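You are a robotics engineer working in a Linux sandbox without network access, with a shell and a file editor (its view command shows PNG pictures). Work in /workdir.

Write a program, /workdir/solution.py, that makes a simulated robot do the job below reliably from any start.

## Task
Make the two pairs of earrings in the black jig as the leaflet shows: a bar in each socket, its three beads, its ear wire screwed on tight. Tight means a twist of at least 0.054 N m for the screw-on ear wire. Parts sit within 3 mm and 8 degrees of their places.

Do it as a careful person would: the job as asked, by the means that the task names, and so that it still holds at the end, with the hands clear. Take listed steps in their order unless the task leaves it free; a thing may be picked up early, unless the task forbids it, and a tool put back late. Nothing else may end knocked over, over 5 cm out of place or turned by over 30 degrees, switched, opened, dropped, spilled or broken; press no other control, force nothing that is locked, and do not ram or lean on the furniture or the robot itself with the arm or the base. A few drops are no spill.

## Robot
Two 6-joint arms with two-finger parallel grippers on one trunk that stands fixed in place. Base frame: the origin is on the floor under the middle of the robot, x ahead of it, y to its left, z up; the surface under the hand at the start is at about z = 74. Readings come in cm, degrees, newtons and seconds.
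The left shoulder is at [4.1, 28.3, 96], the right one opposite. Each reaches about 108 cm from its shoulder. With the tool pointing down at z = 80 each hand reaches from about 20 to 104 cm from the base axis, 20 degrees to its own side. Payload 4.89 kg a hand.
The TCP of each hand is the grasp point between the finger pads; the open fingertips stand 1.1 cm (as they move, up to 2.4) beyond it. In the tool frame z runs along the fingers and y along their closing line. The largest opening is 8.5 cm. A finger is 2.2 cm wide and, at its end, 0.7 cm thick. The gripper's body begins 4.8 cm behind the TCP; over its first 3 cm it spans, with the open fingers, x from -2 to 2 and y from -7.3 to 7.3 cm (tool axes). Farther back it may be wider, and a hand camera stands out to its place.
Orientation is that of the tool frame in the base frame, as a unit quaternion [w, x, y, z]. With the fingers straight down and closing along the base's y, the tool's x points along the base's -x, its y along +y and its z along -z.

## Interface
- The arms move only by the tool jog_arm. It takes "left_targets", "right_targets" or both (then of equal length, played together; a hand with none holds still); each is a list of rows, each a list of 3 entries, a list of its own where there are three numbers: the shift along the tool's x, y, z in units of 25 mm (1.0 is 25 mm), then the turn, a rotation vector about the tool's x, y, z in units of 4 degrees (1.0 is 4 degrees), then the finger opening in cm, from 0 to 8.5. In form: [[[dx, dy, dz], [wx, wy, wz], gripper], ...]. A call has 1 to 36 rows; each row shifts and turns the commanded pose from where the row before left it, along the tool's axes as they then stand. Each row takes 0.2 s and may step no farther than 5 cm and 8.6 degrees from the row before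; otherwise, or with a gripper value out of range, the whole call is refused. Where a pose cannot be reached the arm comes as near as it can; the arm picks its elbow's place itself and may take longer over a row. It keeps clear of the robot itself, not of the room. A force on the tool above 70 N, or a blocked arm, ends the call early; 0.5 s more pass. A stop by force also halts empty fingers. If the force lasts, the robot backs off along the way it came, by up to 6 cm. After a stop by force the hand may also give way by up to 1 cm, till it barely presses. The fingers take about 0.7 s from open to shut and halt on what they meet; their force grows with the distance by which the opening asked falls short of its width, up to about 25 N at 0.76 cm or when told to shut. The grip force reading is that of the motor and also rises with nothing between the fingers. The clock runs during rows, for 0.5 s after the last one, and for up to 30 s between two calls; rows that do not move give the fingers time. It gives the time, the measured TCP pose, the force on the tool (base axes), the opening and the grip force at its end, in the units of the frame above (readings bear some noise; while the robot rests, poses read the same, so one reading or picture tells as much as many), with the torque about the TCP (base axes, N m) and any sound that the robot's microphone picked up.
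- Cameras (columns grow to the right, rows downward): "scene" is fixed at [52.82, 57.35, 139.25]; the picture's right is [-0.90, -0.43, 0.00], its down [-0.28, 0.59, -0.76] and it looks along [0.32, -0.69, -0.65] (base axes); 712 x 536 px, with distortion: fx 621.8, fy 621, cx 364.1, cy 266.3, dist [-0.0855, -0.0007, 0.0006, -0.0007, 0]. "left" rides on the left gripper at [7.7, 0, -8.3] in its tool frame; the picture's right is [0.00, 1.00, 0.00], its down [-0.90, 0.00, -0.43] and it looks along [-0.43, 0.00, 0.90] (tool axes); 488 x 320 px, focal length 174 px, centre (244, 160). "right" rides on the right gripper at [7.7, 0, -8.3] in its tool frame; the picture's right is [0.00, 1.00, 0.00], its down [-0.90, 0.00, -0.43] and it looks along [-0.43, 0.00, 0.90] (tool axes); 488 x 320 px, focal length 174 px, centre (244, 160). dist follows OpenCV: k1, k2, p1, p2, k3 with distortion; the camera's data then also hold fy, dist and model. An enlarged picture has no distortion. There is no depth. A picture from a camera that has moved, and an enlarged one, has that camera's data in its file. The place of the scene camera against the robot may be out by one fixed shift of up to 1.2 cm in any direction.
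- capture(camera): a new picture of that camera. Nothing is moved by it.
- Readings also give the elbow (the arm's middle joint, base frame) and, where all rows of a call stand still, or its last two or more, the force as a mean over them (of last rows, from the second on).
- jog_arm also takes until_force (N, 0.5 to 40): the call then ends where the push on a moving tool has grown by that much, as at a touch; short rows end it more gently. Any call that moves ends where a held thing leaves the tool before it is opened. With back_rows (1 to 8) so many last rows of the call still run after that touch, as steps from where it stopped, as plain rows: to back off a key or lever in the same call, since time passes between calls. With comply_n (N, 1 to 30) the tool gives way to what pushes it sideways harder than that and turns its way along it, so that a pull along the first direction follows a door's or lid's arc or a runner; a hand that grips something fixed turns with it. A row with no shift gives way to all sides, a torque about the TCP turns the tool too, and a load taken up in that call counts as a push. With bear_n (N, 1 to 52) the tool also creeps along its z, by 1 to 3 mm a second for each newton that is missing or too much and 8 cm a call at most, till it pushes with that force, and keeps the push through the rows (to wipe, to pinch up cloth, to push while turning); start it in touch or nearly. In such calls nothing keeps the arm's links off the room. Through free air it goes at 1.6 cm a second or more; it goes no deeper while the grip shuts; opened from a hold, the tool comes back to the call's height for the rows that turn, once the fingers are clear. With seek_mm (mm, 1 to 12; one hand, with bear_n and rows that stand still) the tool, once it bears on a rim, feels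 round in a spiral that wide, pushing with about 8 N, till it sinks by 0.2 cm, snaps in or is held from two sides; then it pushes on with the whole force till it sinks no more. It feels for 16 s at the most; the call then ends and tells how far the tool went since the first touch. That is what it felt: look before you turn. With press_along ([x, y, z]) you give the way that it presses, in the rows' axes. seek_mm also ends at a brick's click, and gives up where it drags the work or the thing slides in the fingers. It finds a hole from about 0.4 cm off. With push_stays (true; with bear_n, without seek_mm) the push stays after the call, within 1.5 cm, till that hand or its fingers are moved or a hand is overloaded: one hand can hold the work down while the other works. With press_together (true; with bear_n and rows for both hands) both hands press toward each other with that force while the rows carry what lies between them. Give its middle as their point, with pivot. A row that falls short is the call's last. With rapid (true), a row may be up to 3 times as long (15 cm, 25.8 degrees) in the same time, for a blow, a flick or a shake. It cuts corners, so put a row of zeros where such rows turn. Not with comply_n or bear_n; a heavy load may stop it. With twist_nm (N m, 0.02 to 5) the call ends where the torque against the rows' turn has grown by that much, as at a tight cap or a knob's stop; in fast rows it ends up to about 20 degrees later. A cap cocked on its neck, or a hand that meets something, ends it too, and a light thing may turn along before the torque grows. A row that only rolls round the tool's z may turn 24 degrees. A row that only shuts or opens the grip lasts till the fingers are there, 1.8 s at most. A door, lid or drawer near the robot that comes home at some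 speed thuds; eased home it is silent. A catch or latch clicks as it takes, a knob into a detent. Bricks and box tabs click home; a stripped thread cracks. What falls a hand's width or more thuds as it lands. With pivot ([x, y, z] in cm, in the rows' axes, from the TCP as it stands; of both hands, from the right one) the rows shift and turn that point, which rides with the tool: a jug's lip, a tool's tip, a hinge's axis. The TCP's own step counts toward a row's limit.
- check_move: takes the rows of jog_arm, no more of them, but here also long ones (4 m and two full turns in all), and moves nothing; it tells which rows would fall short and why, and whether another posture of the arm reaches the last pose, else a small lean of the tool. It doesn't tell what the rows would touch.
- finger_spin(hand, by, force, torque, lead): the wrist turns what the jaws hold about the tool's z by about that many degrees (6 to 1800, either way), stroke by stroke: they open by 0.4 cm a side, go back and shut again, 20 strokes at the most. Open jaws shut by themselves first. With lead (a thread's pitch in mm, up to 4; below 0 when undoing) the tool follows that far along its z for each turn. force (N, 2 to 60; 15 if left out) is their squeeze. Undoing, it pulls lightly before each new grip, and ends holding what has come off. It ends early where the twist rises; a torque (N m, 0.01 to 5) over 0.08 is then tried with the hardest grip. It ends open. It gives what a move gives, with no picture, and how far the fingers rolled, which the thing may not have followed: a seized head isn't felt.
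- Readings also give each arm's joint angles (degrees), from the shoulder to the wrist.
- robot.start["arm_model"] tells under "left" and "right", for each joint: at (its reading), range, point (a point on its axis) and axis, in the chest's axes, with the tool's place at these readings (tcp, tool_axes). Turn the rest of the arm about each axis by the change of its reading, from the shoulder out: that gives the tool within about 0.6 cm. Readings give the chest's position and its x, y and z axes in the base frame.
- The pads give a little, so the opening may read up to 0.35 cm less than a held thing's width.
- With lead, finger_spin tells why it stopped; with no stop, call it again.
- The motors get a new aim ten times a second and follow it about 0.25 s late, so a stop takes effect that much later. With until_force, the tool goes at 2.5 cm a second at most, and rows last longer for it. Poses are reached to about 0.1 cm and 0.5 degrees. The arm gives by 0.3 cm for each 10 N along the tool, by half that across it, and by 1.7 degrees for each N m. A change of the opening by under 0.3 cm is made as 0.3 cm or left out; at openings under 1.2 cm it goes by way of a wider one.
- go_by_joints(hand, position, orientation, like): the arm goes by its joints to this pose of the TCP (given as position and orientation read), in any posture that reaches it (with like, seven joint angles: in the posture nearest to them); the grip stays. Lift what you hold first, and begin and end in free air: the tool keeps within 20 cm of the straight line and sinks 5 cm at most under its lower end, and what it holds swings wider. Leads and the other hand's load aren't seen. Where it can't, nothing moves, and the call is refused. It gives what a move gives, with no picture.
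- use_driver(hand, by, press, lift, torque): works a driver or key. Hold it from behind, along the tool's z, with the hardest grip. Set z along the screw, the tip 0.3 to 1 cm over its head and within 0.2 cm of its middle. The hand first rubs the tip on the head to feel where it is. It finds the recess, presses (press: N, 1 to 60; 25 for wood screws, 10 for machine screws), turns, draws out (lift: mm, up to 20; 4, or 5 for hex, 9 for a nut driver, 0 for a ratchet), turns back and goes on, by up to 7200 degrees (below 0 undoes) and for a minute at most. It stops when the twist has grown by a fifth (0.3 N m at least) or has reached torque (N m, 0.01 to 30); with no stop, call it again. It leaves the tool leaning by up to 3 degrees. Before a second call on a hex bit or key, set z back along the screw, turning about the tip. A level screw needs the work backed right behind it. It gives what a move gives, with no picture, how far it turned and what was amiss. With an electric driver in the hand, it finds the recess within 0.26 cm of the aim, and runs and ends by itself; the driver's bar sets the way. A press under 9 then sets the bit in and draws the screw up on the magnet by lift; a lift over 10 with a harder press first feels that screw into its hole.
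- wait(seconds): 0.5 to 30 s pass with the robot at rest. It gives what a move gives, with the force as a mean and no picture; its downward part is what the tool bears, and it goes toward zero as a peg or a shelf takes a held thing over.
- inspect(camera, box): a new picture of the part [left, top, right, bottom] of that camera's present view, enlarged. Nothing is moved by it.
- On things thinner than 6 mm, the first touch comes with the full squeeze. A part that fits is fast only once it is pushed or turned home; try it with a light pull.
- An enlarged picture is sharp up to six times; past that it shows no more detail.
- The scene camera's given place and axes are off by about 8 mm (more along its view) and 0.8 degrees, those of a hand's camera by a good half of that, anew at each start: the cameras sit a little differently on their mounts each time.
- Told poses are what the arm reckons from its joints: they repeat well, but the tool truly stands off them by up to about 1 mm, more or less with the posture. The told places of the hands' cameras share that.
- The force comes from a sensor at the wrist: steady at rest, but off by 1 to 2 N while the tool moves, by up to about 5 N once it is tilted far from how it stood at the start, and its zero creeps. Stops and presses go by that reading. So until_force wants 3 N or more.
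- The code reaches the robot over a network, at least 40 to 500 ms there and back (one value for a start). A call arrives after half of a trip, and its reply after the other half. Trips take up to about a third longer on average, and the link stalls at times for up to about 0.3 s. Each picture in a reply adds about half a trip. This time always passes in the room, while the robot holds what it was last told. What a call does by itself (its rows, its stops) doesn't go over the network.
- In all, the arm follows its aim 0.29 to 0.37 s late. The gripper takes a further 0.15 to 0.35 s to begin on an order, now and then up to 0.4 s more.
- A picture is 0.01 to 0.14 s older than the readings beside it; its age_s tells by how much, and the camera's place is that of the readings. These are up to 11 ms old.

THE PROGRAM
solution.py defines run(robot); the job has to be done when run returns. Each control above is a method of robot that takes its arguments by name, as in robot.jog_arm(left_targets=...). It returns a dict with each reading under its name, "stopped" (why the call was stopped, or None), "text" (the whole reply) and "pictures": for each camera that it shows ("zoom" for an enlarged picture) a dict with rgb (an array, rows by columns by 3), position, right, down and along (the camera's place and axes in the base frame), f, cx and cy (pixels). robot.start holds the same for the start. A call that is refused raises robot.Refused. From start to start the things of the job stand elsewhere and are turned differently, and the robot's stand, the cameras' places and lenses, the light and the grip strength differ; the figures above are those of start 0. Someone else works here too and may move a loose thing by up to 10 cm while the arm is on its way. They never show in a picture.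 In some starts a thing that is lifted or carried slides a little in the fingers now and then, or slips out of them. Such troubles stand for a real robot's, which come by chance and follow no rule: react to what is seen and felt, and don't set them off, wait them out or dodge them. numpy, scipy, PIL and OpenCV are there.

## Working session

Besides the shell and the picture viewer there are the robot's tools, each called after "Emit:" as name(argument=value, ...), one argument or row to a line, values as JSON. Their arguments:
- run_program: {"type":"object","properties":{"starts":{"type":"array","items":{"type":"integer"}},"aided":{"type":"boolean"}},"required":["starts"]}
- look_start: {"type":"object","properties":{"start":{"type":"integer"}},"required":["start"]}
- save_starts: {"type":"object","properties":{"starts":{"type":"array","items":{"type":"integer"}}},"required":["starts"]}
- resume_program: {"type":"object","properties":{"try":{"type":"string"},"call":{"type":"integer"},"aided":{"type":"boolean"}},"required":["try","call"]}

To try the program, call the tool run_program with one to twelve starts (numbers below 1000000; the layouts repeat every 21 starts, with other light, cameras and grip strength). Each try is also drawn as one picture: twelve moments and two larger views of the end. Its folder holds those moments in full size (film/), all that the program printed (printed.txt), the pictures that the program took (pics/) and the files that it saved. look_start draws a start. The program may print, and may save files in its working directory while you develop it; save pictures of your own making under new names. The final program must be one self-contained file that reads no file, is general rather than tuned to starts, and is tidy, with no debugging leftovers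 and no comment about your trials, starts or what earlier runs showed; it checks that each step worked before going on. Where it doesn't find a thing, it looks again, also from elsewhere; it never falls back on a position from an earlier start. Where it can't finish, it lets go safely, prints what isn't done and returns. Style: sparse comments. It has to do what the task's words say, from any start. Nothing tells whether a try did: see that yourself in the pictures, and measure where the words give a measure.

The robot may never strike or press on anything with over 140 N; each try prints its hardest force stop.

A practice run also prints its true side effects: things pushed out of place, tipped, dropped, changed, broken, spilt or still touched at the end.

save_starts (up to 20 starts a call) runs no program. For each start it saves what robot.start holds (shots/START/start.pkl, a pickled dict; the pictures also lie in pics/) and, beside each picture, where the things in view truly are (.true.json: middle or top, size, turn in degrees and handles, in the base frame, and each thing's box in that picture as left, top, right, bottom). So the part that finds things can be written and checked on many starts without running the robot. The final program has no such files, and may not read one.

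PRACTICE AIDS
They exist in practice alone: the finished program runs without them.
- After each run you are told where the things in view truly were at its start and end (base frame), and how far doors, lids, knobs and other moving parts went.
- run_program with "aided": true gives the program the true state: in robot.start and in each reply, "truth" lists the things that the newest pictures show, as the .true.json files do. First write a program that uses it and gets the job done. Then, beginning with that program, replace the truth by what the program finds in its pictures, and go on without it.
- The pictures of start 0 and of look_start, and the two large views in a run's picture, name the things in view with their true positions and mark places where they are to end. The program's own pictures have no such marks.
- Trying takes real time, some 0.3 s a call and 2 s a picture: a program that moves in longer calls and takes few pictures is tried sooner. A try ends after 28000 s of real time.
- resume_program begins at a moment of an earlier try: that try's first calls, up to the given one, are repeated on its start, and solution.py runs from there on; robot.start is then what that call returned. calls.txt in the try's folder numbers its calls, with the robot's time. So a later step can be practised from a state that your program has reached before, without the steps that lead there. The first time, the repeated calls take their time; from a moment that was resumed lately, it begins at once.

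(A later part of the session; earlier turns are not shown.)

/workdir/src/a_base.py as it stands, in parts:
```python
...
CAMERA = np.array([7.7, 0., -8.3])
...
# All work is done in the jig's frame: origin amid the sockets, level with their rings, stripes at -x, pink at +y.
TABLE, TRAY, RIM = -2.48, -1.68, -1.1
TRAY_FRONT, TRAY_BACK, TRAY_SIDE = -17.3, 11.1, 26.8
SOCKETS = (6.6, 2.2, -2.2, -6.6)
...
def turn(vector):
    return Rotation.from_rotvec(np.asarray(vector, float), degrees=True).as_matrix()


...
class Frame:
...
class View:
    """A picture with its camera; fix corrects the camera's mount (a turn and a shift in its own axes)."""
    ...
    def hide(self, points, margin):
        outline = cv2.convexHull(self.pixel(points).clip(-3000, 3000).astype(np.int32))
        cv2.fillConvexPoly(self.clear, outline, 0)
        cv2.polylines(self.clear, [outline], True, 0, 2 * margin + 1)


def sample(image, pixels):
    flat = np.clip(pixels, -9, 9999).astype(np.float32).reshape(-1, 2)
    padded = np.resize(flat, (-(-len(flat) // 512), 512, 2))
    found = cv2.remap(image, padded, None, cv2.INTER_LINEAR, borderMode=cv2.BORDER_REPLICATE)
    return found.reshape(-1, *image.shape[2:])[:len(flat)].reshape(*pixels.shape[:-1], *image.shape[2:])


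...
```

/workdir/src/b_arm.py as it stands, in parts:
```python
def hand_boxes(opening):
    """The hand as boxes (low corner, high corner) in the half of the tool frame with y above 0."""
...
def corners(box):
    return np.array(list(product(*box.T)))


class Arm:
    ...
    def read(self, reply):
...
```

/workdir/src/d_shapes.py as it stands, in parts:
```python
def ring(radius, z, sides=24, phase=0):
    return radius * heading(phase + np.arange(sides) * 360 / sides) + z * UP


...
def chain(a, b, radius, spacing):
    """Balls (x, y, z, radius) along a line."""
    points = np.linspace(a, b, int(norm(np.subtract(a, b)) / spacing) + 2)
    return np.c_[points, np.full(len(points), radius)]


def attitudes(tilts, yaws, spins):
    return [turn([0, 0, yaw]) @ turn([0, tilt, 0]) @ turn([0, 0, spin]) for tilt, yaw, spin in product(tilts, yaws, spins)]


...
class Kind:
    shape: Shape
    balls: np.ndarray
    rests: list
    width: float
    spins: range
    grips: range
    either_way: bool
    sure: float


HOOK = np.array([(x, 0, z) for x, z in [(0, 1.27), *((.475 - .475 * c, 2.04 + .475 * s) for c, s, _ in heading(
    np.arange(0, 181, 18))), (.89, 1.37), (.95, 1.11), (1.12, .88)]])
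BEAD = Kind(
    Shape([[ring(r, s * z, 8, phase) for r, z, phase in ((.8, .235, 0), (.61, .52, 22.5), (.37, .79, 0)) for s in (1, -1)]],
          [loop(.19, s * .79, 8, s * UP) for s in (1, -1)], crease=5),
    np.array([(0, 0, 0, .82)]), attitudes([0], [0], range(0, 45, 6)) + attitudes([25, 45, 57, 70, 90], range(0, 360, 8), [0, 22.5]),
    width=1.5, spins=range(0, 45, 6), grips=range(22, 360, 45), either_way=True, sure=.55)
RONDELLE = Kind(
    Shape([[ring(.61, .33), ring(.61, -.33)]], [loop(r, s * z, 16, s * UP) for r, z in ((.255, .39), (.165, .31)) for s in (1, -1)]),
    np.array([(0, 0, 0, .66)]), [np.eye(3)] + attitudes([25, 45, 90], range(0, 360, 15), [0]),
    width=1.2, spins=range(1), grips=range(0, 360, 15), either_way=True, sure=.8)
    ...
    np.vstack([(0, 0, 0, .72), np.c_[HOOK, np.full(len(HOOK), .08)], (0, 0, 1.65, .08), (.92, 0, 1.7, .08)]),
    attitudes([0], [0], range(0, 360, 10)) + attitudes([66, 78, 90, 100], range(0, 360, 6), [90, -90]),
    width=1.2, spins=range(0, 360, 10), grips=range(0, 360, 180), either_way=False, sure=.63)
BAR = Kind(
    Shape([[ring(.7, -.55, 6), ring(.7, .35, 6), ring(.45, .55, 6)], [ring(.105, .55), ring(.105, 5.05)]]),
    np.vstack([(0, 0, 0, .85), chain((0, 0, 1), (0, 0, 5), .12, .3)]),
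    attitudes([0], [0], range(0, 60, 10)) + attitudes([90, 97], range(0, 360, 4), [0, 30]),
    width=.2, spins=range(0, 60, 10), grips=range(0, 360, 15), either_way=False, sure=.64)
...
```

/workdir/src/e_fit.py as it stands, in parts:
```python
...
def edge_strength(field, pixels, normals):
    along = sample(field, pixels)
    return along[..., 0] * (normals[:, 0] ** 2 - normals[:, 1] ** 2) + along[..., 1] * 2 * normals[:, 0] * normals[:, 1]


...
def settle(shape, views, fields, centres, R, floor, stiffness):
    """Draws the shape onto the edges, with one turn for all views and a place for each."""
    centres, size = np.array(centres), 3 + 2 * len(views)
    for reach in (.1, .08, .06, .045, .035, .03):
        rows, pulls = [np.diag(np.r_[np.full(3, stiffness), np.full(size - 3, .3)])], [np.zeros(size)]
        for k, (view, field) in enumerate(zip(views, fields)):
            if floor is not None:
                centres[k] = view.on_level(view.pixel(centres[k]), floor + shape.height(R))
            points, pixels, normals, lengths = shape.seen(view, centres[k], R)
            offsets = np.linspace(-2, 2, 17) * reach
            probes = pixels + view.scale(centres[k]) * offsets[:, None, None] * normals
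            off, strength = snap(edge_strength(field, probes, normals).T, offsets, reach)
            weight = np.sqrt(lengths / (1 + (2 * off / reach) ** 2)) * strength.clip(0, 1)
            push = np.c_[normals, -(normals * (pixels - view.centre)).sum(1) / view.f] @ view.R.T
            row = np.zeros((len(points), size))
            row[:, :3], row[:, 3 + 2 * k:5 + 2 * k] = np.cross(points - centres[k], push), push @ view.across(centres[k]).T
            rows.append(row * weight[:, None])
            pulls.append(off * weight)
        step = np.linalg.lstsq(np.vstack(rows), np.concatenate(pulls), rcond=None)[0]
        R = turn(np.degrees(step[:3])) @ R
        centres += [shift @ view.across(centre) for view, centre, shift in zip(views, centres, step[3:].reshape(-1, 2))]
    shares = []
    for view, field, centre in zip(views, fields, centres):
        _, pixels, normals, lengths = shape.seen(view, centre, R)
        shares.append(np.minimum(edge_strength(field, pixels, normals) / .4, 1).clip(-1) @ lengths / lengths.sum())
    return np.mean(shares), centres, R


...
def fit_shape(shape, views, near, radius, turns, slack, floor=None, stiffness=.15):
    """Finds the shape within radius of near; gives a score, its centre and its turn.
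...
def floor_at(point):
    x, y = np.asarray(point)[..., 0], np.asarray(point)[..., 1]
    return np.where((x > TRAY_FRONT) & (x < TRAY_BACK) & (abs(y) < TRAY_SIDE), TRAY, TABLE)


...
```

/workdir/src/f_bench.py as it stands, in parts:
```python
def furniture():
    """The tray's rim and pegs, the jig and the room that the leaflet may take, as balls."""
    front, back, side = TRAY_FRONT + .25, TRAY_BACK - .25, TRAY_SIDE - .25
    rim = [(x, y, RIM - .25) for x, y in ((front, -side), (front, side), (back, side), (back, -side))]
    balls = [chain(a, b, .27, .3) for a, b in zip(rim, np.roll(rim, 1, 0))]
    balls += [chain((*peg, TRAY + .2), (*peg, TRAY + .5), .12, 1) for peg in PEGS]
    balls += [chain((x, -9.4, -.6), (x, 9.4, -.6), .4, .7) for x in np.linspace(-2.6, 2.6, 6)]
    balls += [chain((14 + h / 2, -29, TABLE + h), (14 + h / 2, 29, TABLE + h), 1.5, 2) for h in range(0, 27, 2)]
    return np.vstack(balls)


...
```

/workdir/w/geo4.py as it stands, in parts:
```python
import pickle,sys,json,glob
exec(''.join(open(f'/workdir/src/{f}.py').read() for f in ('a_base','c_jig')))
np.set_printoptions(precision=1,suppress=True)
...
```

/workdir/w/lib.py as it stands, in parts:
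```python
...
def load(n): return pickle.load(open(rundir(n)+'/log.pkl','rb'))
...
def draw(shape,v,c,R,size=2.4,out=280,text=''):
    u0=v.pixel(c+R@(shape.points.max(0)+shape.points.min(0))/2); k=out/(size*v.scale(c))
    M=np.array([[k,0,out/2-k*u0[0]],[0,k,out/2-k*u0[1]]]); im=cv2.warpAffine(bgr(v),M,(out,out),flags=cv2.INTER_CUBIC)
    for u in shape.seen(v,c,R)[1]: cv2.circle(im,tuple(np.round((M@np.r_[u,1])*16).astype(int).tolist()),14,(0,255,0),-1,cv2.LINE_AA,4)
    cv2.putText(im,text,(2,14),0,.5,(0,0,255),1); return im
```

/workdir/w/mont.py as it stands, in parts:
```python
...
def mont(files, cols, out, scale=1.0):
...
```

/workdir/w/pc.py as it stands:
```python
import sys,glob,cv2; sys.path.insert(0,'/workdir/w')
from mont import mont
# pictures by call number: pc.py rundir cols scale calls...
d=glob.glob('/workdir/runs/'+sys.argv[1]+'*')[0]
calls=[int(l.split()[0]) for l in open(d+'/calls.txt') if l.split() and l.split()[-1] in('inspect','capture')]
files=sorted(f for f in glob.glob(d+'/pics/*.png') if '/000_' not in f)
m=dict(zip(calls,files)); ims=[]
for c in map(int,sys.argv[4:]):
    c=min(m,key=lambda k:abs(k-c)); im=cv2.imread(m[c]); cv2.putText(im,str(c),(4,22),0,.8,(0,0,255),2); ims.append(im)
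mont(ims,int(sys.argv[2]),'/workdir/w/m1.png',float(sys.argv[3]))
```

```bash
cd /workdir && ls runs/026_start4 && cat runs/026_start4/notes.txt | head -230 && tail -5 runs/026_start4/calls.txt
```

```text
calls.txt
film
film.png
log.pkl
notes.txt
pics
printed.txt
solution.py
17 cal left [84.11  4.86 76.45] -0.09 [ 0.5  -0.22  0.66  0.08  0.14  0.92] 0.98
34 cal right [84.23  4.74 76.51] -0.05 [ 0.17 -0.04 -0.19 -0.04 -0.18  0.28] 0.99
36 spot [  1.2 -25. ] teal teal
38 spot [ -1.9 -23.6] purple purple
40 spot [-18.9 -22.7] teal teal
42 spot [-13.   -2.3] pink pink
42 spot [-19.  -13.5] pink pink
46   ex rondelle 0.7 [-19.05  -5.63  -1.87] 90
46   ex bar 0.56 [-18.19  -5.73  -2.03] 91
46   ex wire 0.63 [-18.79  -5.74  -1.89] 89
50   ex rondelle 0.57 [-18.81  -5.69  -1.99] 46
50   ex bar 0.41 [-18.2   -5.6   -1.63] 100
50   ex wire 0.67 [-18.79  -5.72  -1.94] 90
50 spot [-18.7  -5.7] None wire
54   ex rondelle 0.83 [-13.81 -11.    -1.31] 0
54 spot [-14.4 -11. ] None rondelle
56 spot [-10.2 -14.9] purple purple
60   ex rondelle 0.85 [ -7.29 -10.89  -1.29] 2
60 spot [ -6.8 -10.8] None rondelle
65   ex rondelle 0.65 [-10.69   1.17  -0.96] 42
65   ex bar 0.36 [-10.64   1.25  -1.07] 90
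65   ex wire 0.78 [-10.59   1.16  -1.12] 89
65 spot [-10.8   0.9] None wire
70   ex rondelle 0.68 [ -2.47 -14.15  -1.13] 91
70   ex bar 0.37 [ -2.42 -14.    -0.95] 92
70   ex wire 0.79 [ -2.21 -13.92  -1.09] 91
70 spot [ -2.7 -13.7] None wire
81   ex rondelle 0.88 [-3.23 18.91 -1.29] 2
81 spot [-3.4 18.8] None rondelle
83 spot [-15.   11.8] pink pink
87   ex rondelle 0.88 [-13.7    5.91  -1.23] 19
87 spot [-14.2   6. ] None rondelle
89 spot [-12.   28.2] pink pink
95   ex rondelle 0.73 [ 0.28 26.78 -1.44] 89
95   ex bar 0.53 [ 0.77 27.03 -0.49] 106
95   ex wire 0.81 [ 0.31 25.57 -1.06] 90
95 spot [-0.1 26. ] None wire
95 survey missing [] t 110.0
99   ex bar 0.76 [ 5.47 18.11 -1.15] 0
99 plan bar 0 left [ 5.47 18.11 -1.15] tilt 0 [0.   0.   4.78] 1.5 1.0 -15
101   re bar 0.86 [0.03 0.   0.  ] 1
104 grip bar left 0.2 [-0.07 -0.01 -0.03]
107   re bar 0.52 [ 0.01  0.05 -0.  ] 3
107 held 0.52 [0.   0.05 0.  ] -3.4
108   socket 0.58 [-0.02 -0.   -0.  ]
110 push (0, 0) True 0.02 [ 0.1   0.02 -0.76] [0.8 0.8 1.1]
113   re bar 0.79 [-0.02  0.01 -0.01] 2
117   ex bar 0.78 [ 5.49 13.5  -1.15] 1
117 plan bar 1 left [ 5.49 13.5  -1.15] tilt 0 [0.   0.   4.78] 1.5 1.0 -15
119   re bar 0.84 [ 0.01 -0.01  0.  ] 1
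122 grip bar left 0.2 [ 0.   -0.    0.05]
125   re bar 0.53 [0.03 0.06 0.01] 4
125 held 0.53 [-0.02  0.06 -0.01] -3.5
126   socket 0.57 [0.01 0.01 0.  ]
128 push (0, 0) True 0.02 [ 0.05  0.01 -0.76] [-0.1  0.2  1.3]
131   re bar 0.8 [0.02 0.   0.01] 1
136   ex bar 0.74 [  5.53 -13.48  -1.16] 1
136 plan bar 2 right [  5.53 -13.48  -1.16] tilt 0 [0.   0.   4.78] 1.5 1.1 15
138   re bar 0.82 [0.02 0.01 0.  ] 1
143 grip bar right 0.2 [ 0.03 -0.01 -0.06]
146   re bar 0.55 [ 0.03 -0.01  0.02] 3
146 held 0.55 [-0.03 -0.02 -0.02] -2.9
147   socket 0.48 [-0.    0.03  0.  ]
149 push (0, 0) True -0.0 [ 0.05  0.04 -0.78] [ 0.  -0.1  0.5]
152   re bar 0.77 [ 0.02 -0.01  0.01] 2
156   ex bar 0.74 [  5.51 -18.08  -1.14] 1
156 plan bar 3 right [  5.51 -18.08  -1.14] tilt 0 [0.   0.   4.78] 1.5 1.0 15
158   re bar 0.81 [ 0.03 -0.01  0.  ] 1
161 grip bar right 0.2 [0.03 0.01 0.01]
164   re bar 0.57 [ 0.03 -0.04  0.01] 4
164 held 0.57 [-0.02 -0.05 -0.01] -3.5
165   socket 0.56 [-0.01  0.   -0.  ]
168 push (0, 0) True 0.01 [ 0.04  0.03 -0.77] [ 0.1 -0.3  0.5]
171   re bar 0.79 [0.   0.02 0.  ] 2
176   ex pink 0.78 [-12.07  28.27  -1.68] 0
176 plan pink 0 left [-12.07  28.27  -1.68] tilt 0 [ 0.8  -0.    1.78] 2.8 1.6 -46
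178   re pink 0.8 [ 0.03 -0.01 -0.  ] 0
181 grip pink left 1.5 [-0.    0.01  0.04]
184   re pink 0.63 [-0.02  0.06 -0.04] 1
184 held 0.63 [0.06 0.02 0.04] 0.2
185   re bar 0.58 [-0.03  0.   -0.  ] 1
187 push (0, 0) True -0.09 [ 0.04 -0.05 -4.88] [-0.   0.2  1.5]
190   re pink 0.72 [-0.01 -0.02  0.01] 1
194   ex pink 0.76 [-15.    11.77  -0.88] 0
194 plan pink 1 left [-15.    11.77  -0.88] tilt 0 [ 0.8  -0.    1.78] 2.8 1.3 -45
196   re pink 0.85 [ 0.    0.03 -0.  ] 0
199 grip pink left 1.5 [ 0.01  0.07 -0.02]
202   re pink 0.64 [0.05 0.01 0.02] 1
202 held 0.64 [-0.02  0.04 -0.02] 0.3
203   re bar 0.66 [0.01 0.01 0.  ] 1
205 push (0, 0) True -0.11 [ 0.02 -0.02 -4.9 ] [0.7 0.1 1.6]
208   re pink 0.65 [-0.04  0.04 -0.03] 1
213   ex purple 0.73 [-10.17 -14.78  -0.92] 1
213 plan purple 2 right [-10.17 -14.78  -0.92] tilt 0 [0.   0.   1.78] 2.8 0.8 45
215   re purple 0.81 [-0.03  0.01 -0.  ] 0
218 grip purple right 1.5 [-0.04 -0.01 -0.07]
221   re purple 0.63 [ 0.05 -0.01  0.03] 3
221 held 0.63 [-0.03 -0.04 -0.03] -1.7
222   re bar 0.78 [ 0.   -0.01 -0.  ] 1
224 push (0, 0) True -0.08 [-0.   -0.05 -4.87] [ 0.2 -0.3  1.3]
227   re purple 0.68 [-0.01 -0.02 -0.01] 1
231   ex purple 0.76 [ -1.88 -23.58  -0.91] 1
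231 plan purple 3 right [ -1.88 -23.58  -0.91] tilt 0 [0.   0.   1.78] 2.4 1.7 44
233   re purple 0.79 [ 0.02 -0.01  0.  ] 0
236 grip purple right 1.5 [-0.03  0.03 -0.  ]
239   re purple 0.68 [ 0.02 -0.01  0.01] 2
239 held 0.68 [-0.01 -0.03 -0.01] -0.1
240   re bar 0.78 [-0.02  0.01 -0.  ] 1
242 push (0, 0) True -0.1 [ 0.04  0.04 -4.89] [-0.1 -0.   1. ]
245   re purple 0.65 [ 0.02 -0.02  0.  ] 1
245 plan rondelle 0 left [-3.23 18.91 -1.29] tilt 0 [0.   0.   2.18] 2.5 1.2 -15
248   re rondelle 0.85 [ 0.02 -0.02  0.  ] 3
251 grip rondelle left 1.22 [ 0.02  0.01 -0.03]
254   re rondelle 0.79 [0.08 0.08 0.04] 2
254 held 0.79 [-0.06  0.1  -0.04] 1.8
255   re pink 0.68 [-0.01  0.   -0.  ] 0
257 push (0, 0) True -0.16 [-0.02  0.06 -3.35] [0.8 0.  2.1]
260   re rondelle 0.78 [-0.06  0.01 -0.04] 3
260 plan rondelle 1 left [-13.7    5.91  -1.23] tilt -6 [ 0.   -0.    2.18] 2.5 1.3 -11
262   re rondelle 0.65 [-0.01  0.01 -0.  ] 2
265 grip rondelle left 1.19 [0.09 0.04 0.04]
268   re rondelle 0.28 [0.2  0.06 0.22] 2
277   ex rondelle 0.87 [-6.85  6.02 -1.13] 4
277 plan rondelle 1 left [-6.85  6.02 -1.13] tilt 0 [0.   0.   2.18] 2.5 1.2 -15
279   re rondelle 0.85 [0.05 0.01 0.  ] 3
282 grip rondelle left 1.29 [0.02 0.03 0.01]
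285   re rondelle 0.82 [0.09 0.05 0.06] 4
285 held 0.82 [-0.07  0.07 -0.06] 2.9
286   re pink 0.67 [-0.04  0.05 -0.01] 0
289 push (0, 0) True -0.01 [ 0.04 -0.06 -3.2 ] [0.3 0.  1.8]
292   re rondelle 0.7 [-0.02 -0.07 -0.  ] 3
292 plan rondelle 2 right [ -7.29 -10.89  -1.29] tilt 0 [0.   0.   2.18] 2.5 1.2 15
295   re rondelle 0.9 [-0.   -0.01 -0.  ] 2
298 grip rondelle right 1.29 [ 0.04 -0.04 -0.03]
301   re rondelle 0.47 [ 0.04 -0.03  0.02] 2
301 held 0.47 [-0.03 -0.04 -0.02] 0.5
302   re purple 0.68 [-0.01 -0.03 -0.  ] 0
304 push (0, 0) True 2.56 [ 0.04 -0.02 -0.63] [ 0.2 -0.1 -0.7]
309 push (1, 0) True 1.75 [-0.01  0.05 -1.44] [ 0.3 -0.4  1. ]
312 push (-1, 0) True 2.35 [-0.02  0.08 -0.84] [-0.   0.1  0.9]
315 push (0, 1) True 2.23 [ 0.03 -0.01 -0.96] [-0.2  0.4 -0.3]
318 push (0, -1) True 2.06 [ 0.01 -0.   -1.13] [-0.1  0.3  0.4]
321 push (2, 0) True 1.73 [-0.03 -0.01 -1.46] [0.3 0.1 0.8]
324 push (-2, 0) False -0.43 [ 0.05  0.01 -3.62] [ 0.1  0.4 -0.2]
327   re rondelle 0.4 [-0.4  -0.08 -0.23] 1
327 TROUBLE rondelle 2 the rondelle did not stay in its place None 2.45
358 plan rondelle 2 right [-13.81 -11.    -1.31] tilt 0 [0.   0.   2.18] 2.5 1.1 15
361   re rondelle 0.87 [0.05 0.03 0.01] 2
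365 grip rondelle right 1.33 [-0.09 -0.04  0.01]
368   re rondelle 0.74 [ 0.09 -0.05  0.05] 5
368 held 0.74 [-0.07 -0.07 -0.05] 1.4
369   re purple 0.69 [-0.01 -0.05 -0.  ] 0
371 push (0, 0) True -0.07 [ 0.04  0.01 -3.26] [0.1 0.1 1.3]
374   re rondelle 0.77 [-0.06  0.01 -0.03] 2
423   ex rondelle 0.38 [-30.33  35.47  -2.03] 23
423   ex bar 0.25 [-30.38  35.51  -1.77] 94
423   ex wire 0.33 [-27.32  35.47  -2.07] 89
423 spot [-28.9  35.6] None None
427   ex rondelle 0.41 [-27.82  36.2   -1.73] 89
427   ex bar 0.26 [-28.65  35.6   -1.74] 88
427   ex wire 0.34 [-26.95  36.2   -1.8 ] 88
427 spot [-28.1  36.6] None None
431   ex rondelle 0.62 [-31.81  32.73  -2.  ] 90
431   ex bar 0.24 [-30.22  33.18  -1.73] 96
431   ex wire 0.36 [-30.36  33.76  -2.01] 91
435   ex rondelle 0.36 [-31.16  32.3   -1.86] 89
435   ex bar 0.17 [-31.2   32.64  -2.06] 91
435   ex wire 0.29 [-30.41  33.72  -1.5 ] 72
435 spot [-30.9  33.4] None None
441   ex rondelle 0.35 [-30.72  20.93  -1.84] 49
441   ex bar 0.18 [-31.34  20.73  -1.68] 98
441   ex wire 0.33 [-29.54  19.86  -1.77] 74
441 spot [-31.   19.4] None None
450   ex rondelle 0.24 [-33.04 -36.69  -1.97] 88
450   ex bar 0.2 [-31.73 -38.54  -1.5 ] 100
450   ex wire 0.34 [-30.23 -36.77  -1.9 ] 80
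450 spot [-31.8 -37. ] None None
454   ex rondelle 0.24 [-32.61 -37.71  -1.88] 47
454   ex bar 0.22 [-31.12 -39.29  -1.68] 100
454   ex wire 0.36 [-29.89 -37.4   -1.76] 85
454 spot [-31.4 -37.8] None None
458   ex rondelle 0.28 [-30.73 -35.22  -1.74] 87
458   ex bar 0.25 [-32.31 -36.42  -1.47] 90
458   ex wire 0.31 [-29.74 -36.29  -1.82] 80
458 spot [-31.  -36.4] None None
517 Traceback (most recent call last):
  File "solution.py", line 1228, in run
    add_part(bench, socket)
    ~~~~~~~~^^^^^^^^^^^^^^^
  File "solution.py", line 1081, in add_part
    part = supply(bench, name, socket)
  File "solution.py", line 1075, in supply
    raise LookupError(f'no {name} is to be found')
LookupError: no rondelle is to be found

514 712.9 s jog_arm
515 712.9 s inspect
516 715.0 s jog_arm
517 715.0 s inspect
518 717.1 s jog_arm
```

View /workdir/start0/pics/000_scene.png

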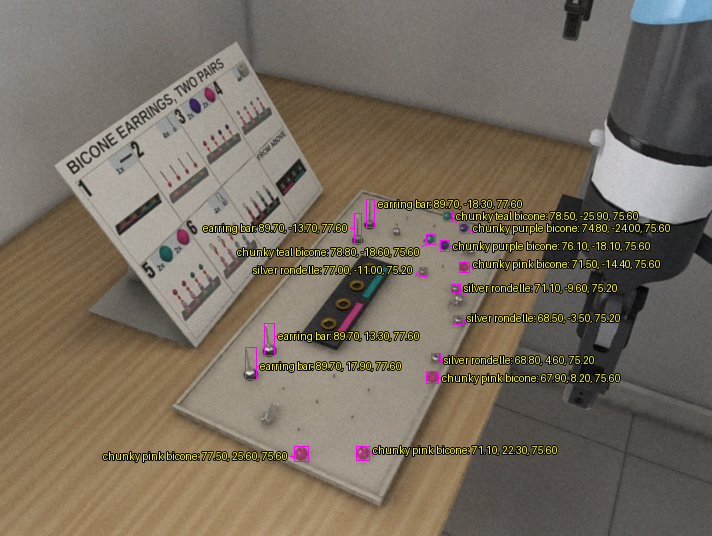

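```bash
cd /workdir && python3 w/pc.py 026 3 1.0 254 268 285 301 368 302 && python3 -c "
import cv2; print(cv2.imread('/workdir/w/m1.png').shape)"; ls -la runs/026_start4/log.pkl; cat w/mont.py
```

```text
(640, 1464, 3)
-rw-r--r-- 1 agent agent 11623661 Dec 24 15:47 runs/026_start4/log.pkl
import sys, cv2, numpy as np
def mont(files, cols, out, scale=1.0):
    ims=[cv2.imread(f) if isinstance(f,str) else f for f in files]
    if scale!=1: ims=[cv2.resize(i,None,fx=scale,fy=scale,interpolation=cv2.INTER_AREA if scale<1 else cv2.INTER_CUBIC) for i in ims]
    h=max(i.shape[0] for i in ims); w=max(i.shape[1] for i in ims)
    rows=(len(ims)+cols-1)//cols
    M=np.zeros((rows*h,cols*w,3),np.uint8)
    for k,i in enumerate(ims):
        M[k//cols*h:k//cols*h+i.shape[0],k%cols*w:k%cols*w+i.shape[1]]=i
    cv2.imwrite(out,M)
if __name__=='__main__':
    mont(sys.argv[4:],int(sys.argv[2]),sys.argv[1],float(sys.argv[3]))
```

View /workdir/w/m1.png

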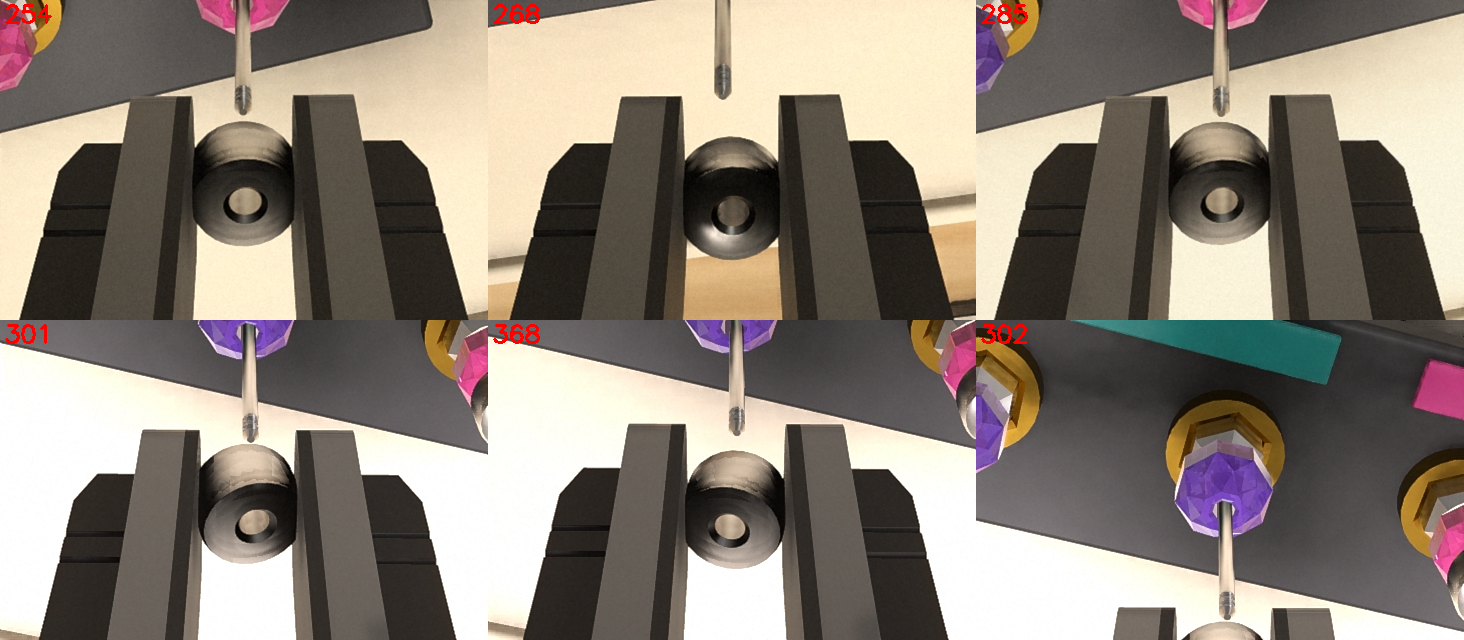

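```bash
cd /workdir && python3 - <<'E'
import pickle
try:
    l=pickle.load(open('runs/026_start4/log.pkl','rb')); print(len(l))
except Exception as e: print(repr(e))
E
ls runs/026_start4/pics | sed -n '1,12p'; ls runs/026_start4/pics | wc -l; f=$(ls runs/026_start4/pics/*.json | sed -n 100p); echo $f; cat $f; echo; cat shots/4/pics/*scene.true.json | head -c 900
```

```text
EOFError('Ran out of input')
000_left.json
000_left.png
000_right.json
000_right.png
000_scene.json
000_scene.png
004_zoom.json
004_zoom.png
006_zoom.json
006_zoom.png
008_zoom.json
008_zoom.png
380
runs/026_start4/pics/297_zoom.json
{"position": [76.52, 13.51, 92.95], "right": [0.2588, 0.9659, 0.0002], "down": [0.8717, -0.2336, 0.4309], "along": [0.4162, -0.1114, -0.9024], "f": 1033.8, "cx": 244.0, "cy": 88.9, "age_s": 0.042}
{"time_s": 0.0, "things": [{"name": "earring bar", "centre": [89.7, 18.3, 77.6], "size": [1.2, 1.4, 5.6], "yaw": -90.0, "tilt": 0, "foot_top_z": [74.8, 80.4], "box": [282, 223, 291, 239]}, {"name": "chunky pink bicone", "centre": [65.3, -8.7, 74.8], "size": [1.6, 1.6, 1.6], "yaw": -74.0, "tilt": 0, "foot_top_z": [74.0, 75.6], "box": [467, 404, 479, 415]}, {"name": "silver rondelle", "centre": [81.0, 23.7, 75.2], "size": [1.2, 1.2, 0.8], "yaw": 5.0, "tilt": 0, "foot_top_z": [74.8, 75.6], "box": [241, 287, 251, 296]}, {"name": "chunky pink bicone", "centre": [72.2, 33.1, 74.8], "size": [1.6, 1.6, 1.6], "yaw": -78.0, "tilt": 0, "foot_top_z": [74.0, 75.6], "box": [170, 346, 182, 357]}, {"name": "earring bar", "centre": [89.7, 22.9, 77.6], "size": [1.2, 1.4, 5.6], "yaw": -90.0, "tilt": 0, "foot_top_z": [74.8, 80.4], "box": [248, 223, 260, 238]}, {"name": "chunky pink bicone", "centre": [69.2,
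```

```bash
cd /workdir && cat > w/t_held.py <<'E'
exec(open('/workdir/w/lib.py').read())
d='/workdir/runs/026_start4'
calls=[int(l.split()[0]) for l in open(d+'/calls.txt') if l.split() and l.split()[-1] in('inspect','capture')]
files=sorted(f for f in glob.glob(d+'/pics/*.png') if '/000_' not in f)
m=dict(zip(calls,files))
fixes=dict(left=np.array([.5,-.22,.66,.08,.14,.92]),right=np.array([.17,-.04,-.19,-.04,-.18,.28]))
def toolview(c,arm,opening):
    j=json.load(open(m[c][:-3]+'json')); j['rgb']=cv2.imread(m[c])[...,::-1]
    j.update(position=CAMERA,right=[0,1,0],down=[-.903,0,-.43],along=[-.43,0,.903])
    v=View(j,Frame(),fixes[arm])
    for box,side in product(hand_boxes(opening)[:3],(1,-1)): v.hide(corners(box)*[1,side,1],2)
    return v
D=np.diag([-1.,1,-1]); ims=[]
for c,arm,op in((254,'left',1.22),(268,'left',1.19),(285,'left',1.29),(301,'right',1.29),(368,'right',1.33)):
    v=toolview(c,arm,op); t=time.time()
    turns=[turn([a,b,0])@D for a in range(-12,13,6) for b in range(-32,33,8)]
    s,cen,R=fit_shape(RONDELLE.shape,[v],np.array([0,0,2.18]),.6,turns,(.1,.1,.1),None,.15)
    print(c,round(s,2),cen,np.degrees(np.arcsin(R[:2,2])),round(time.time()-t,2))
    ims.append(draw(RONDELLE.shape,v,cen,R,2.2,300,str(c)))
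for c,arm in ((107,'left'),(125,'left'),(146,'right'),(164,'right')):
    v=toolview(c,arm,.2)
    turns=[turn([0,b,0])@D@turn([0,0,s]) for b in range(-8,9,4) for s in range(0,60,10)]
    s,cen,R=fit_shape(BAR.shape,[v],np.array([0,0,4.78]),.6,turns,(.1,.1,.1),None,.15)
    print(c,round(s,2),cen,np.degrees(np.arcsin(R[:2,2])))
    ims.append(draw(BAR.shape,v,cen,R,5,300,str(c)))
mont(ims,5,'/workdir/w/m1.png')
E
python3 w/t_held.py
```

```text
254 0.76 [-0.08  0.01  2.12] [-2.07  3.49] 0.07
268 0.66 [-0.19  0.01  2.03] [5.37 2.16] 0.07
285 0.85 [-0.07  0.    2.13] [-3.17  5.72] 0.07
301 0.79 [-0.01  0.03  2.17] [-3.1  10.46] 0.07
368 0.89 [-0.1  -0.01  2.1 ] [-2.18 -8.9 ] 0.06
107 0.48 [-0.07 -0.    4.74] [3.68 1.81]
125 0.51 [-0.02 -0.    4.77] [3.96 1.68]
146 0.52 [-0.    0.01  4.78] [3.39 1.19]
164 0.54 [0.03 0.01 4.8 ] [3.48 1.22]
```

View /workdir/w/m1.png

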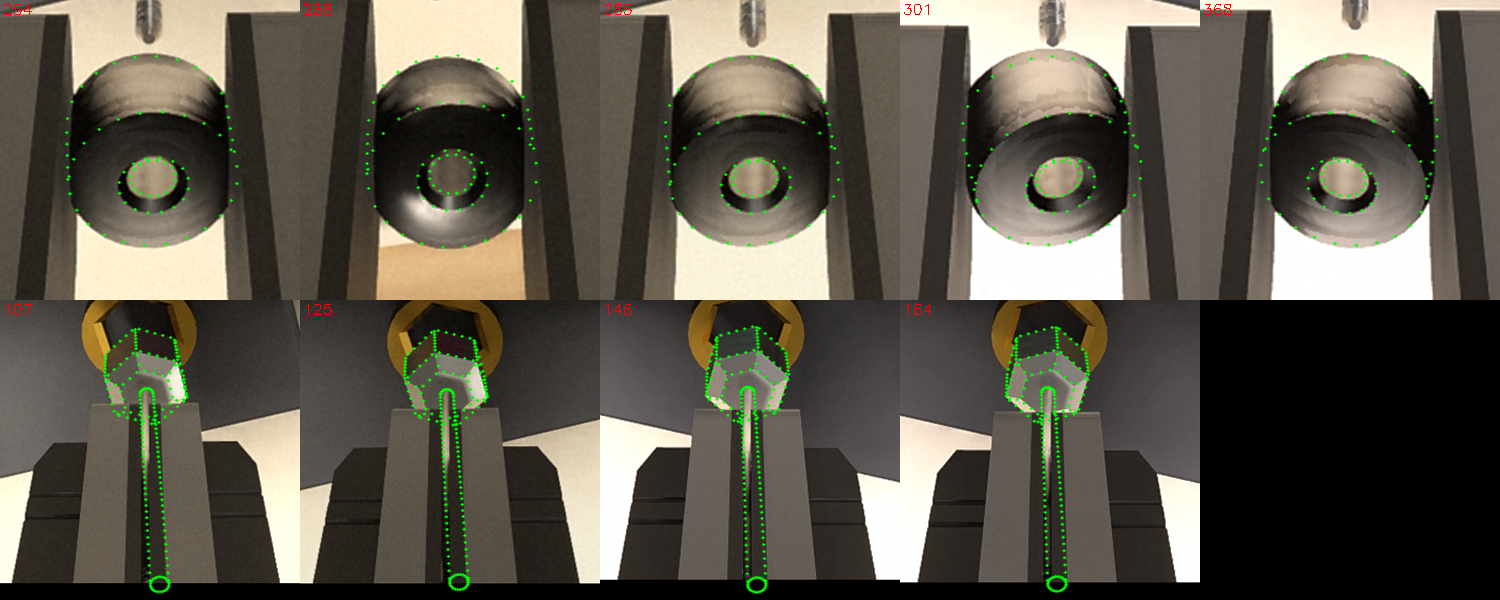

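```bash
cd /workdir && cat > w/t_held2.py <<'E'
exec(open('/workdir/w/t_held.py').read().split("D=np.diag")[0])
fr=dict(left=Frame([84.11,4.86,76.45],-.09),right=Frame([84.23,4.74,76.51],-.05))
def wv(c,arm):
    j=json.load(open(m[c][:-3]+'json')); j['rgb']=cv2.imread(m[c])[...,::-1]
    return View(j,fr[arm],fixes[arm])
ims=[]
for cs,near in (((85,87),(-14.2,6,-1.08)),((275,277),(-6.85,6,-1.3))):
    vs=[wv(c,'left') for c in cs]
    for turns,st in ((RONDELLE.rests,.15),([np.eye(3)],3)):
        s,cen,R=fit_shape(RONDELLE.shape,vs,np.array(near),1.4,turns,(9,9,.06),TRAY,st)
        print(cs,round(s,2),cen,np.degrees(np.arcsin(R[:2,2])))
        ims+=[draw(RONDELLE.shape,v,cen,R,2.6,300,f'{s:.2f}') for v in vs]
mont(ims,4,'/workdir/w/m1.png')
print([ (t['centre'],t['tilt'],t['size']) for t in json.load(open('/workdir/shots/4/pics/000_scene.true.json'))['things'] if 'rond' in t['name']])
E
python3 w/t_held2.py
```

```text
(85, 87) 0.89 [-13.61   5.8   -1.3 ] [1.46 0.4 ]
(85, 87) 0.88 [-13.61   5.8   -1.3 ] [0.19 0.03]
(275, 277) 0.86 [-6.86  6.09 -1.2 ] [ 19.4  -13.98]
(275, 277) 0.8 [-6.75  6.05 -1.24] [ 0.32 -0.05]
[([81.0, 23.7, 75.2], 0, [1.2, 1.2, 0.8]), ([70.6, 10.6, 75.2], 0, [1.2, 1.2, 0.8]), ([76.9, -6.1, 75.2], 0, [1.2, 1.2, 0.8]), ([70.4, -6.2, 75.2], 0, [1.2, 1.2, 0.8])]
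```

View /workdir/w/m1.png

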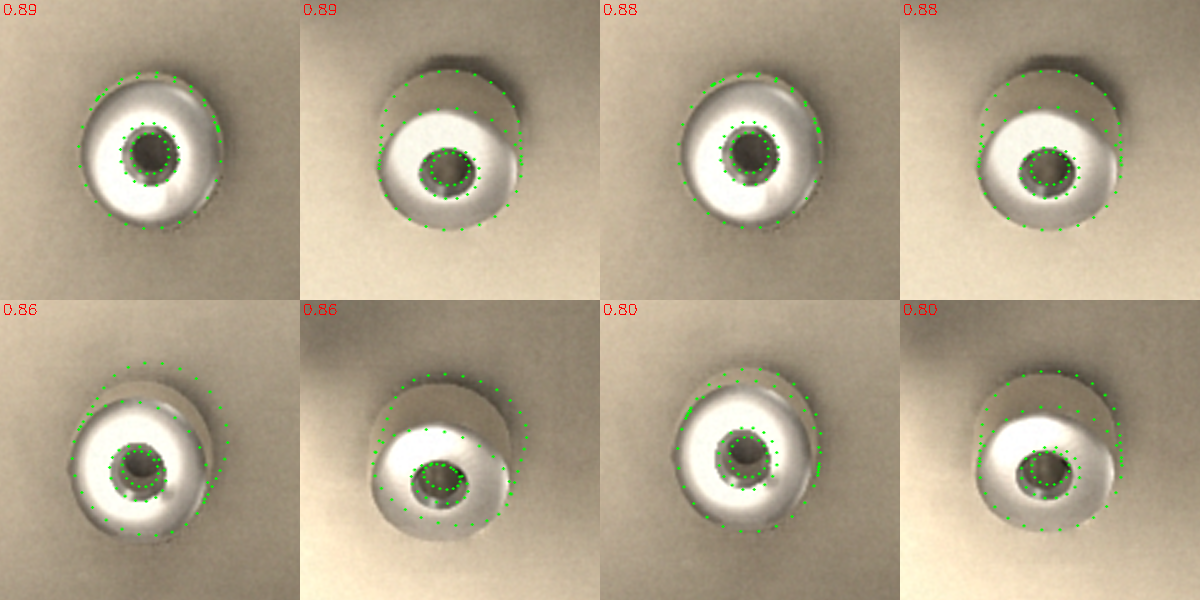

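```bash
cd /workdir && python3 - <<'E'
import re
def sub(f,a,b,n=1):
    p='/workdir/src/'+f; s=open(p).read(); assert s.count(a)>=1,(f,a); open(p,'w').write(s.replace(a,b) if n==0 else s.replace(a,b,n))
# kinds: rests are now the attitudes other than upright
sub('d_shapes.py',"attitudes([0], [0], range(0, 45, 6)) + attitudes([25,","attitudes([25,")
sub('d_shapes.py',"[np.eye(3)] + attitudes([25, 45, 90]","attitudes([25, 45, 90]")
sub('d_shapes.py',"attitudes([0], [0], range(0, 360, 10)) + attitudes([66","attitudes([66")
sub('d_shapes.py',"attitudes([0], [0], range(0, 60, 10)) + attitudes([90","attitudes([90")
sub('d_shapes.py',"    rests: list\n","    lying: list\n")
sub('d_shapes.py',"""    sure: float

""","""    sure: float

    @property
    def standing(self):
        return attitudes([0], [0], self.spins)

""")
sub('e_fit.py',"""        shares.append(np.minimum(edge_strength(field, pixels, normals) / .4, 1).clip(-1) @ lengths / lengths.sum())
""","""        in_sight = max(sample(view.clear, pixels) @ lengths, .6 * lengths.sum())
        shares.append(np.clip(edge_strength(field, pixels, normals) / .4, -1, 1) @ lengths / in_sight)
""")
sub('a_base.py',"TABLE, TRAY, RIM = -2.48, -1.68, -1.1\n","TABLE, TRAY, RIM, JIG_TOP = -2.48, -1.68, -1.1, -.4\nJIG_HALF = (3, 9.8)\n")
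sub('f_bench.py',"""    return np.where((x > TRAY_FRONT) & (x < TRAY_BACK) & (abs(y) < TRAY_SIDE), TRAY, TABLE)
""","""    on_tray = (x > TRAY_FRONT) & (x < TRAY_BACK) & (abs(y) < TRAY_SIDE)
    return np.select([(abs(x) < JIG_HALF[0]) & (abs(y) < JIG_HALF[1]), on_tray], [JIG_TOP, TRAY], TABLE)
""")
sub('f_bench.py',"""    balls += [chain((x, -9.4, -.6), (x, 9.4, -.6), .4, .7) for x in np.linspace(-2.6, 2.6, 6)]
""","""    balls += [chain((x, -9.4, JIG_TOP - .4), (x, 9.4, JIG_TOP - .4), .4, .7) for x in np.linspace(-2.6, 2.6, 6)]
    balls += [np.c_[ring(.85, -.2, 12) + (0, y, 0), np.full(12, .22)] for y in SOCKETS]
""")
E
cat w/geo4.py | head -40; grep -n "JIG\|9\.8\|9\.4" -r src | head
```

```text
import pickle,sys,json,glob
exec(''.join(open(f'/workdir/src/{f}.py').read() for f in ('a_base','c_jig')))
np.set_printoptions(precision=1,suppress=True)
def und(p,u):
    K=np.array([[p['f'],0,p['cx']],[0,p.get('fy',p['f']),p['cy']],[0,0,1.]])
    return cv2.undistortPoints(np.array(u,float).reshape(-1,1,2),K,np.array(p.get('dist',[0]*5),float),P=K).reshape(-1,2)
D={7:((1282,0),dict(lb=[(1481,134),(1728,158)],tray=[(1429,179),(1753,186),(1760,360),(1413,356)])),
10:((0,482),dict(lb=[(173,652),(403,608)],lt=[(115,490)],tray=[(148,688),(452,642),(488,802),(163,853)])),
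12:((1282,482),dict(lb=[(1500,684),(1719,692)],lt=[(1483,530),(1741,537)],tray=[(1475,692),(1755,724),(1751,880)])),
1:((0,0),dict(lb=[(188,285),(326,176)],lt=[(87,121),(260,38)],tray=[(333,178),(467,214),(346,441),(165,358)])),
11:((641,482),dict(lb=[(798,810),(923,667)],lt=[(664,648),(842,524)],tray=[(936,655),(1079,675),(1031,934),(819,884)]))}
for s,(o,d) in D.items():
    st=pickle.load(open(f'/workdir/shots/{s}/start.pkl','rb'));p=st['pictures']['scene'];v=View(p)
    sc,j=search_jig(v)
    f=lambda k,z:j.local(v.on_level(und(p,(np.array(d[k])-o)/.9),z))[:,:2].round(1).tolist()
    print(s,j.origin,j.yaw,'tray',f('tray',75.3),'lb',f('lb',74))
    if 'lt' in d:
        for z in (92,95,98): print('   ',z,f('lt',z))
src/f_bench.py:9:    balls += [chain((x, -9.4, -.6), (x, 9.4, -.6), .4, .7) for x in np.linspace(-2.6, 2.6, 6)]
src/a_base.py:19:TABLE, TRAY, RIM, JIG_TOP = -2.48, -1.68, -1.1, -.4
src/a_base.py:20:JIG_HALF = (3, 9.8)Traceback (most recent call last):
  File "<stdin>", line 24, in <module>
  File "<stdin>", line 3, in sub
AssertionError: ('f_bench.py', '    return np.where((x > TRAY_FRONT) & (x < TRAY_BACK) & (abs(y) < TRAY_SIDE), TRAY, TABLE)\n')
```

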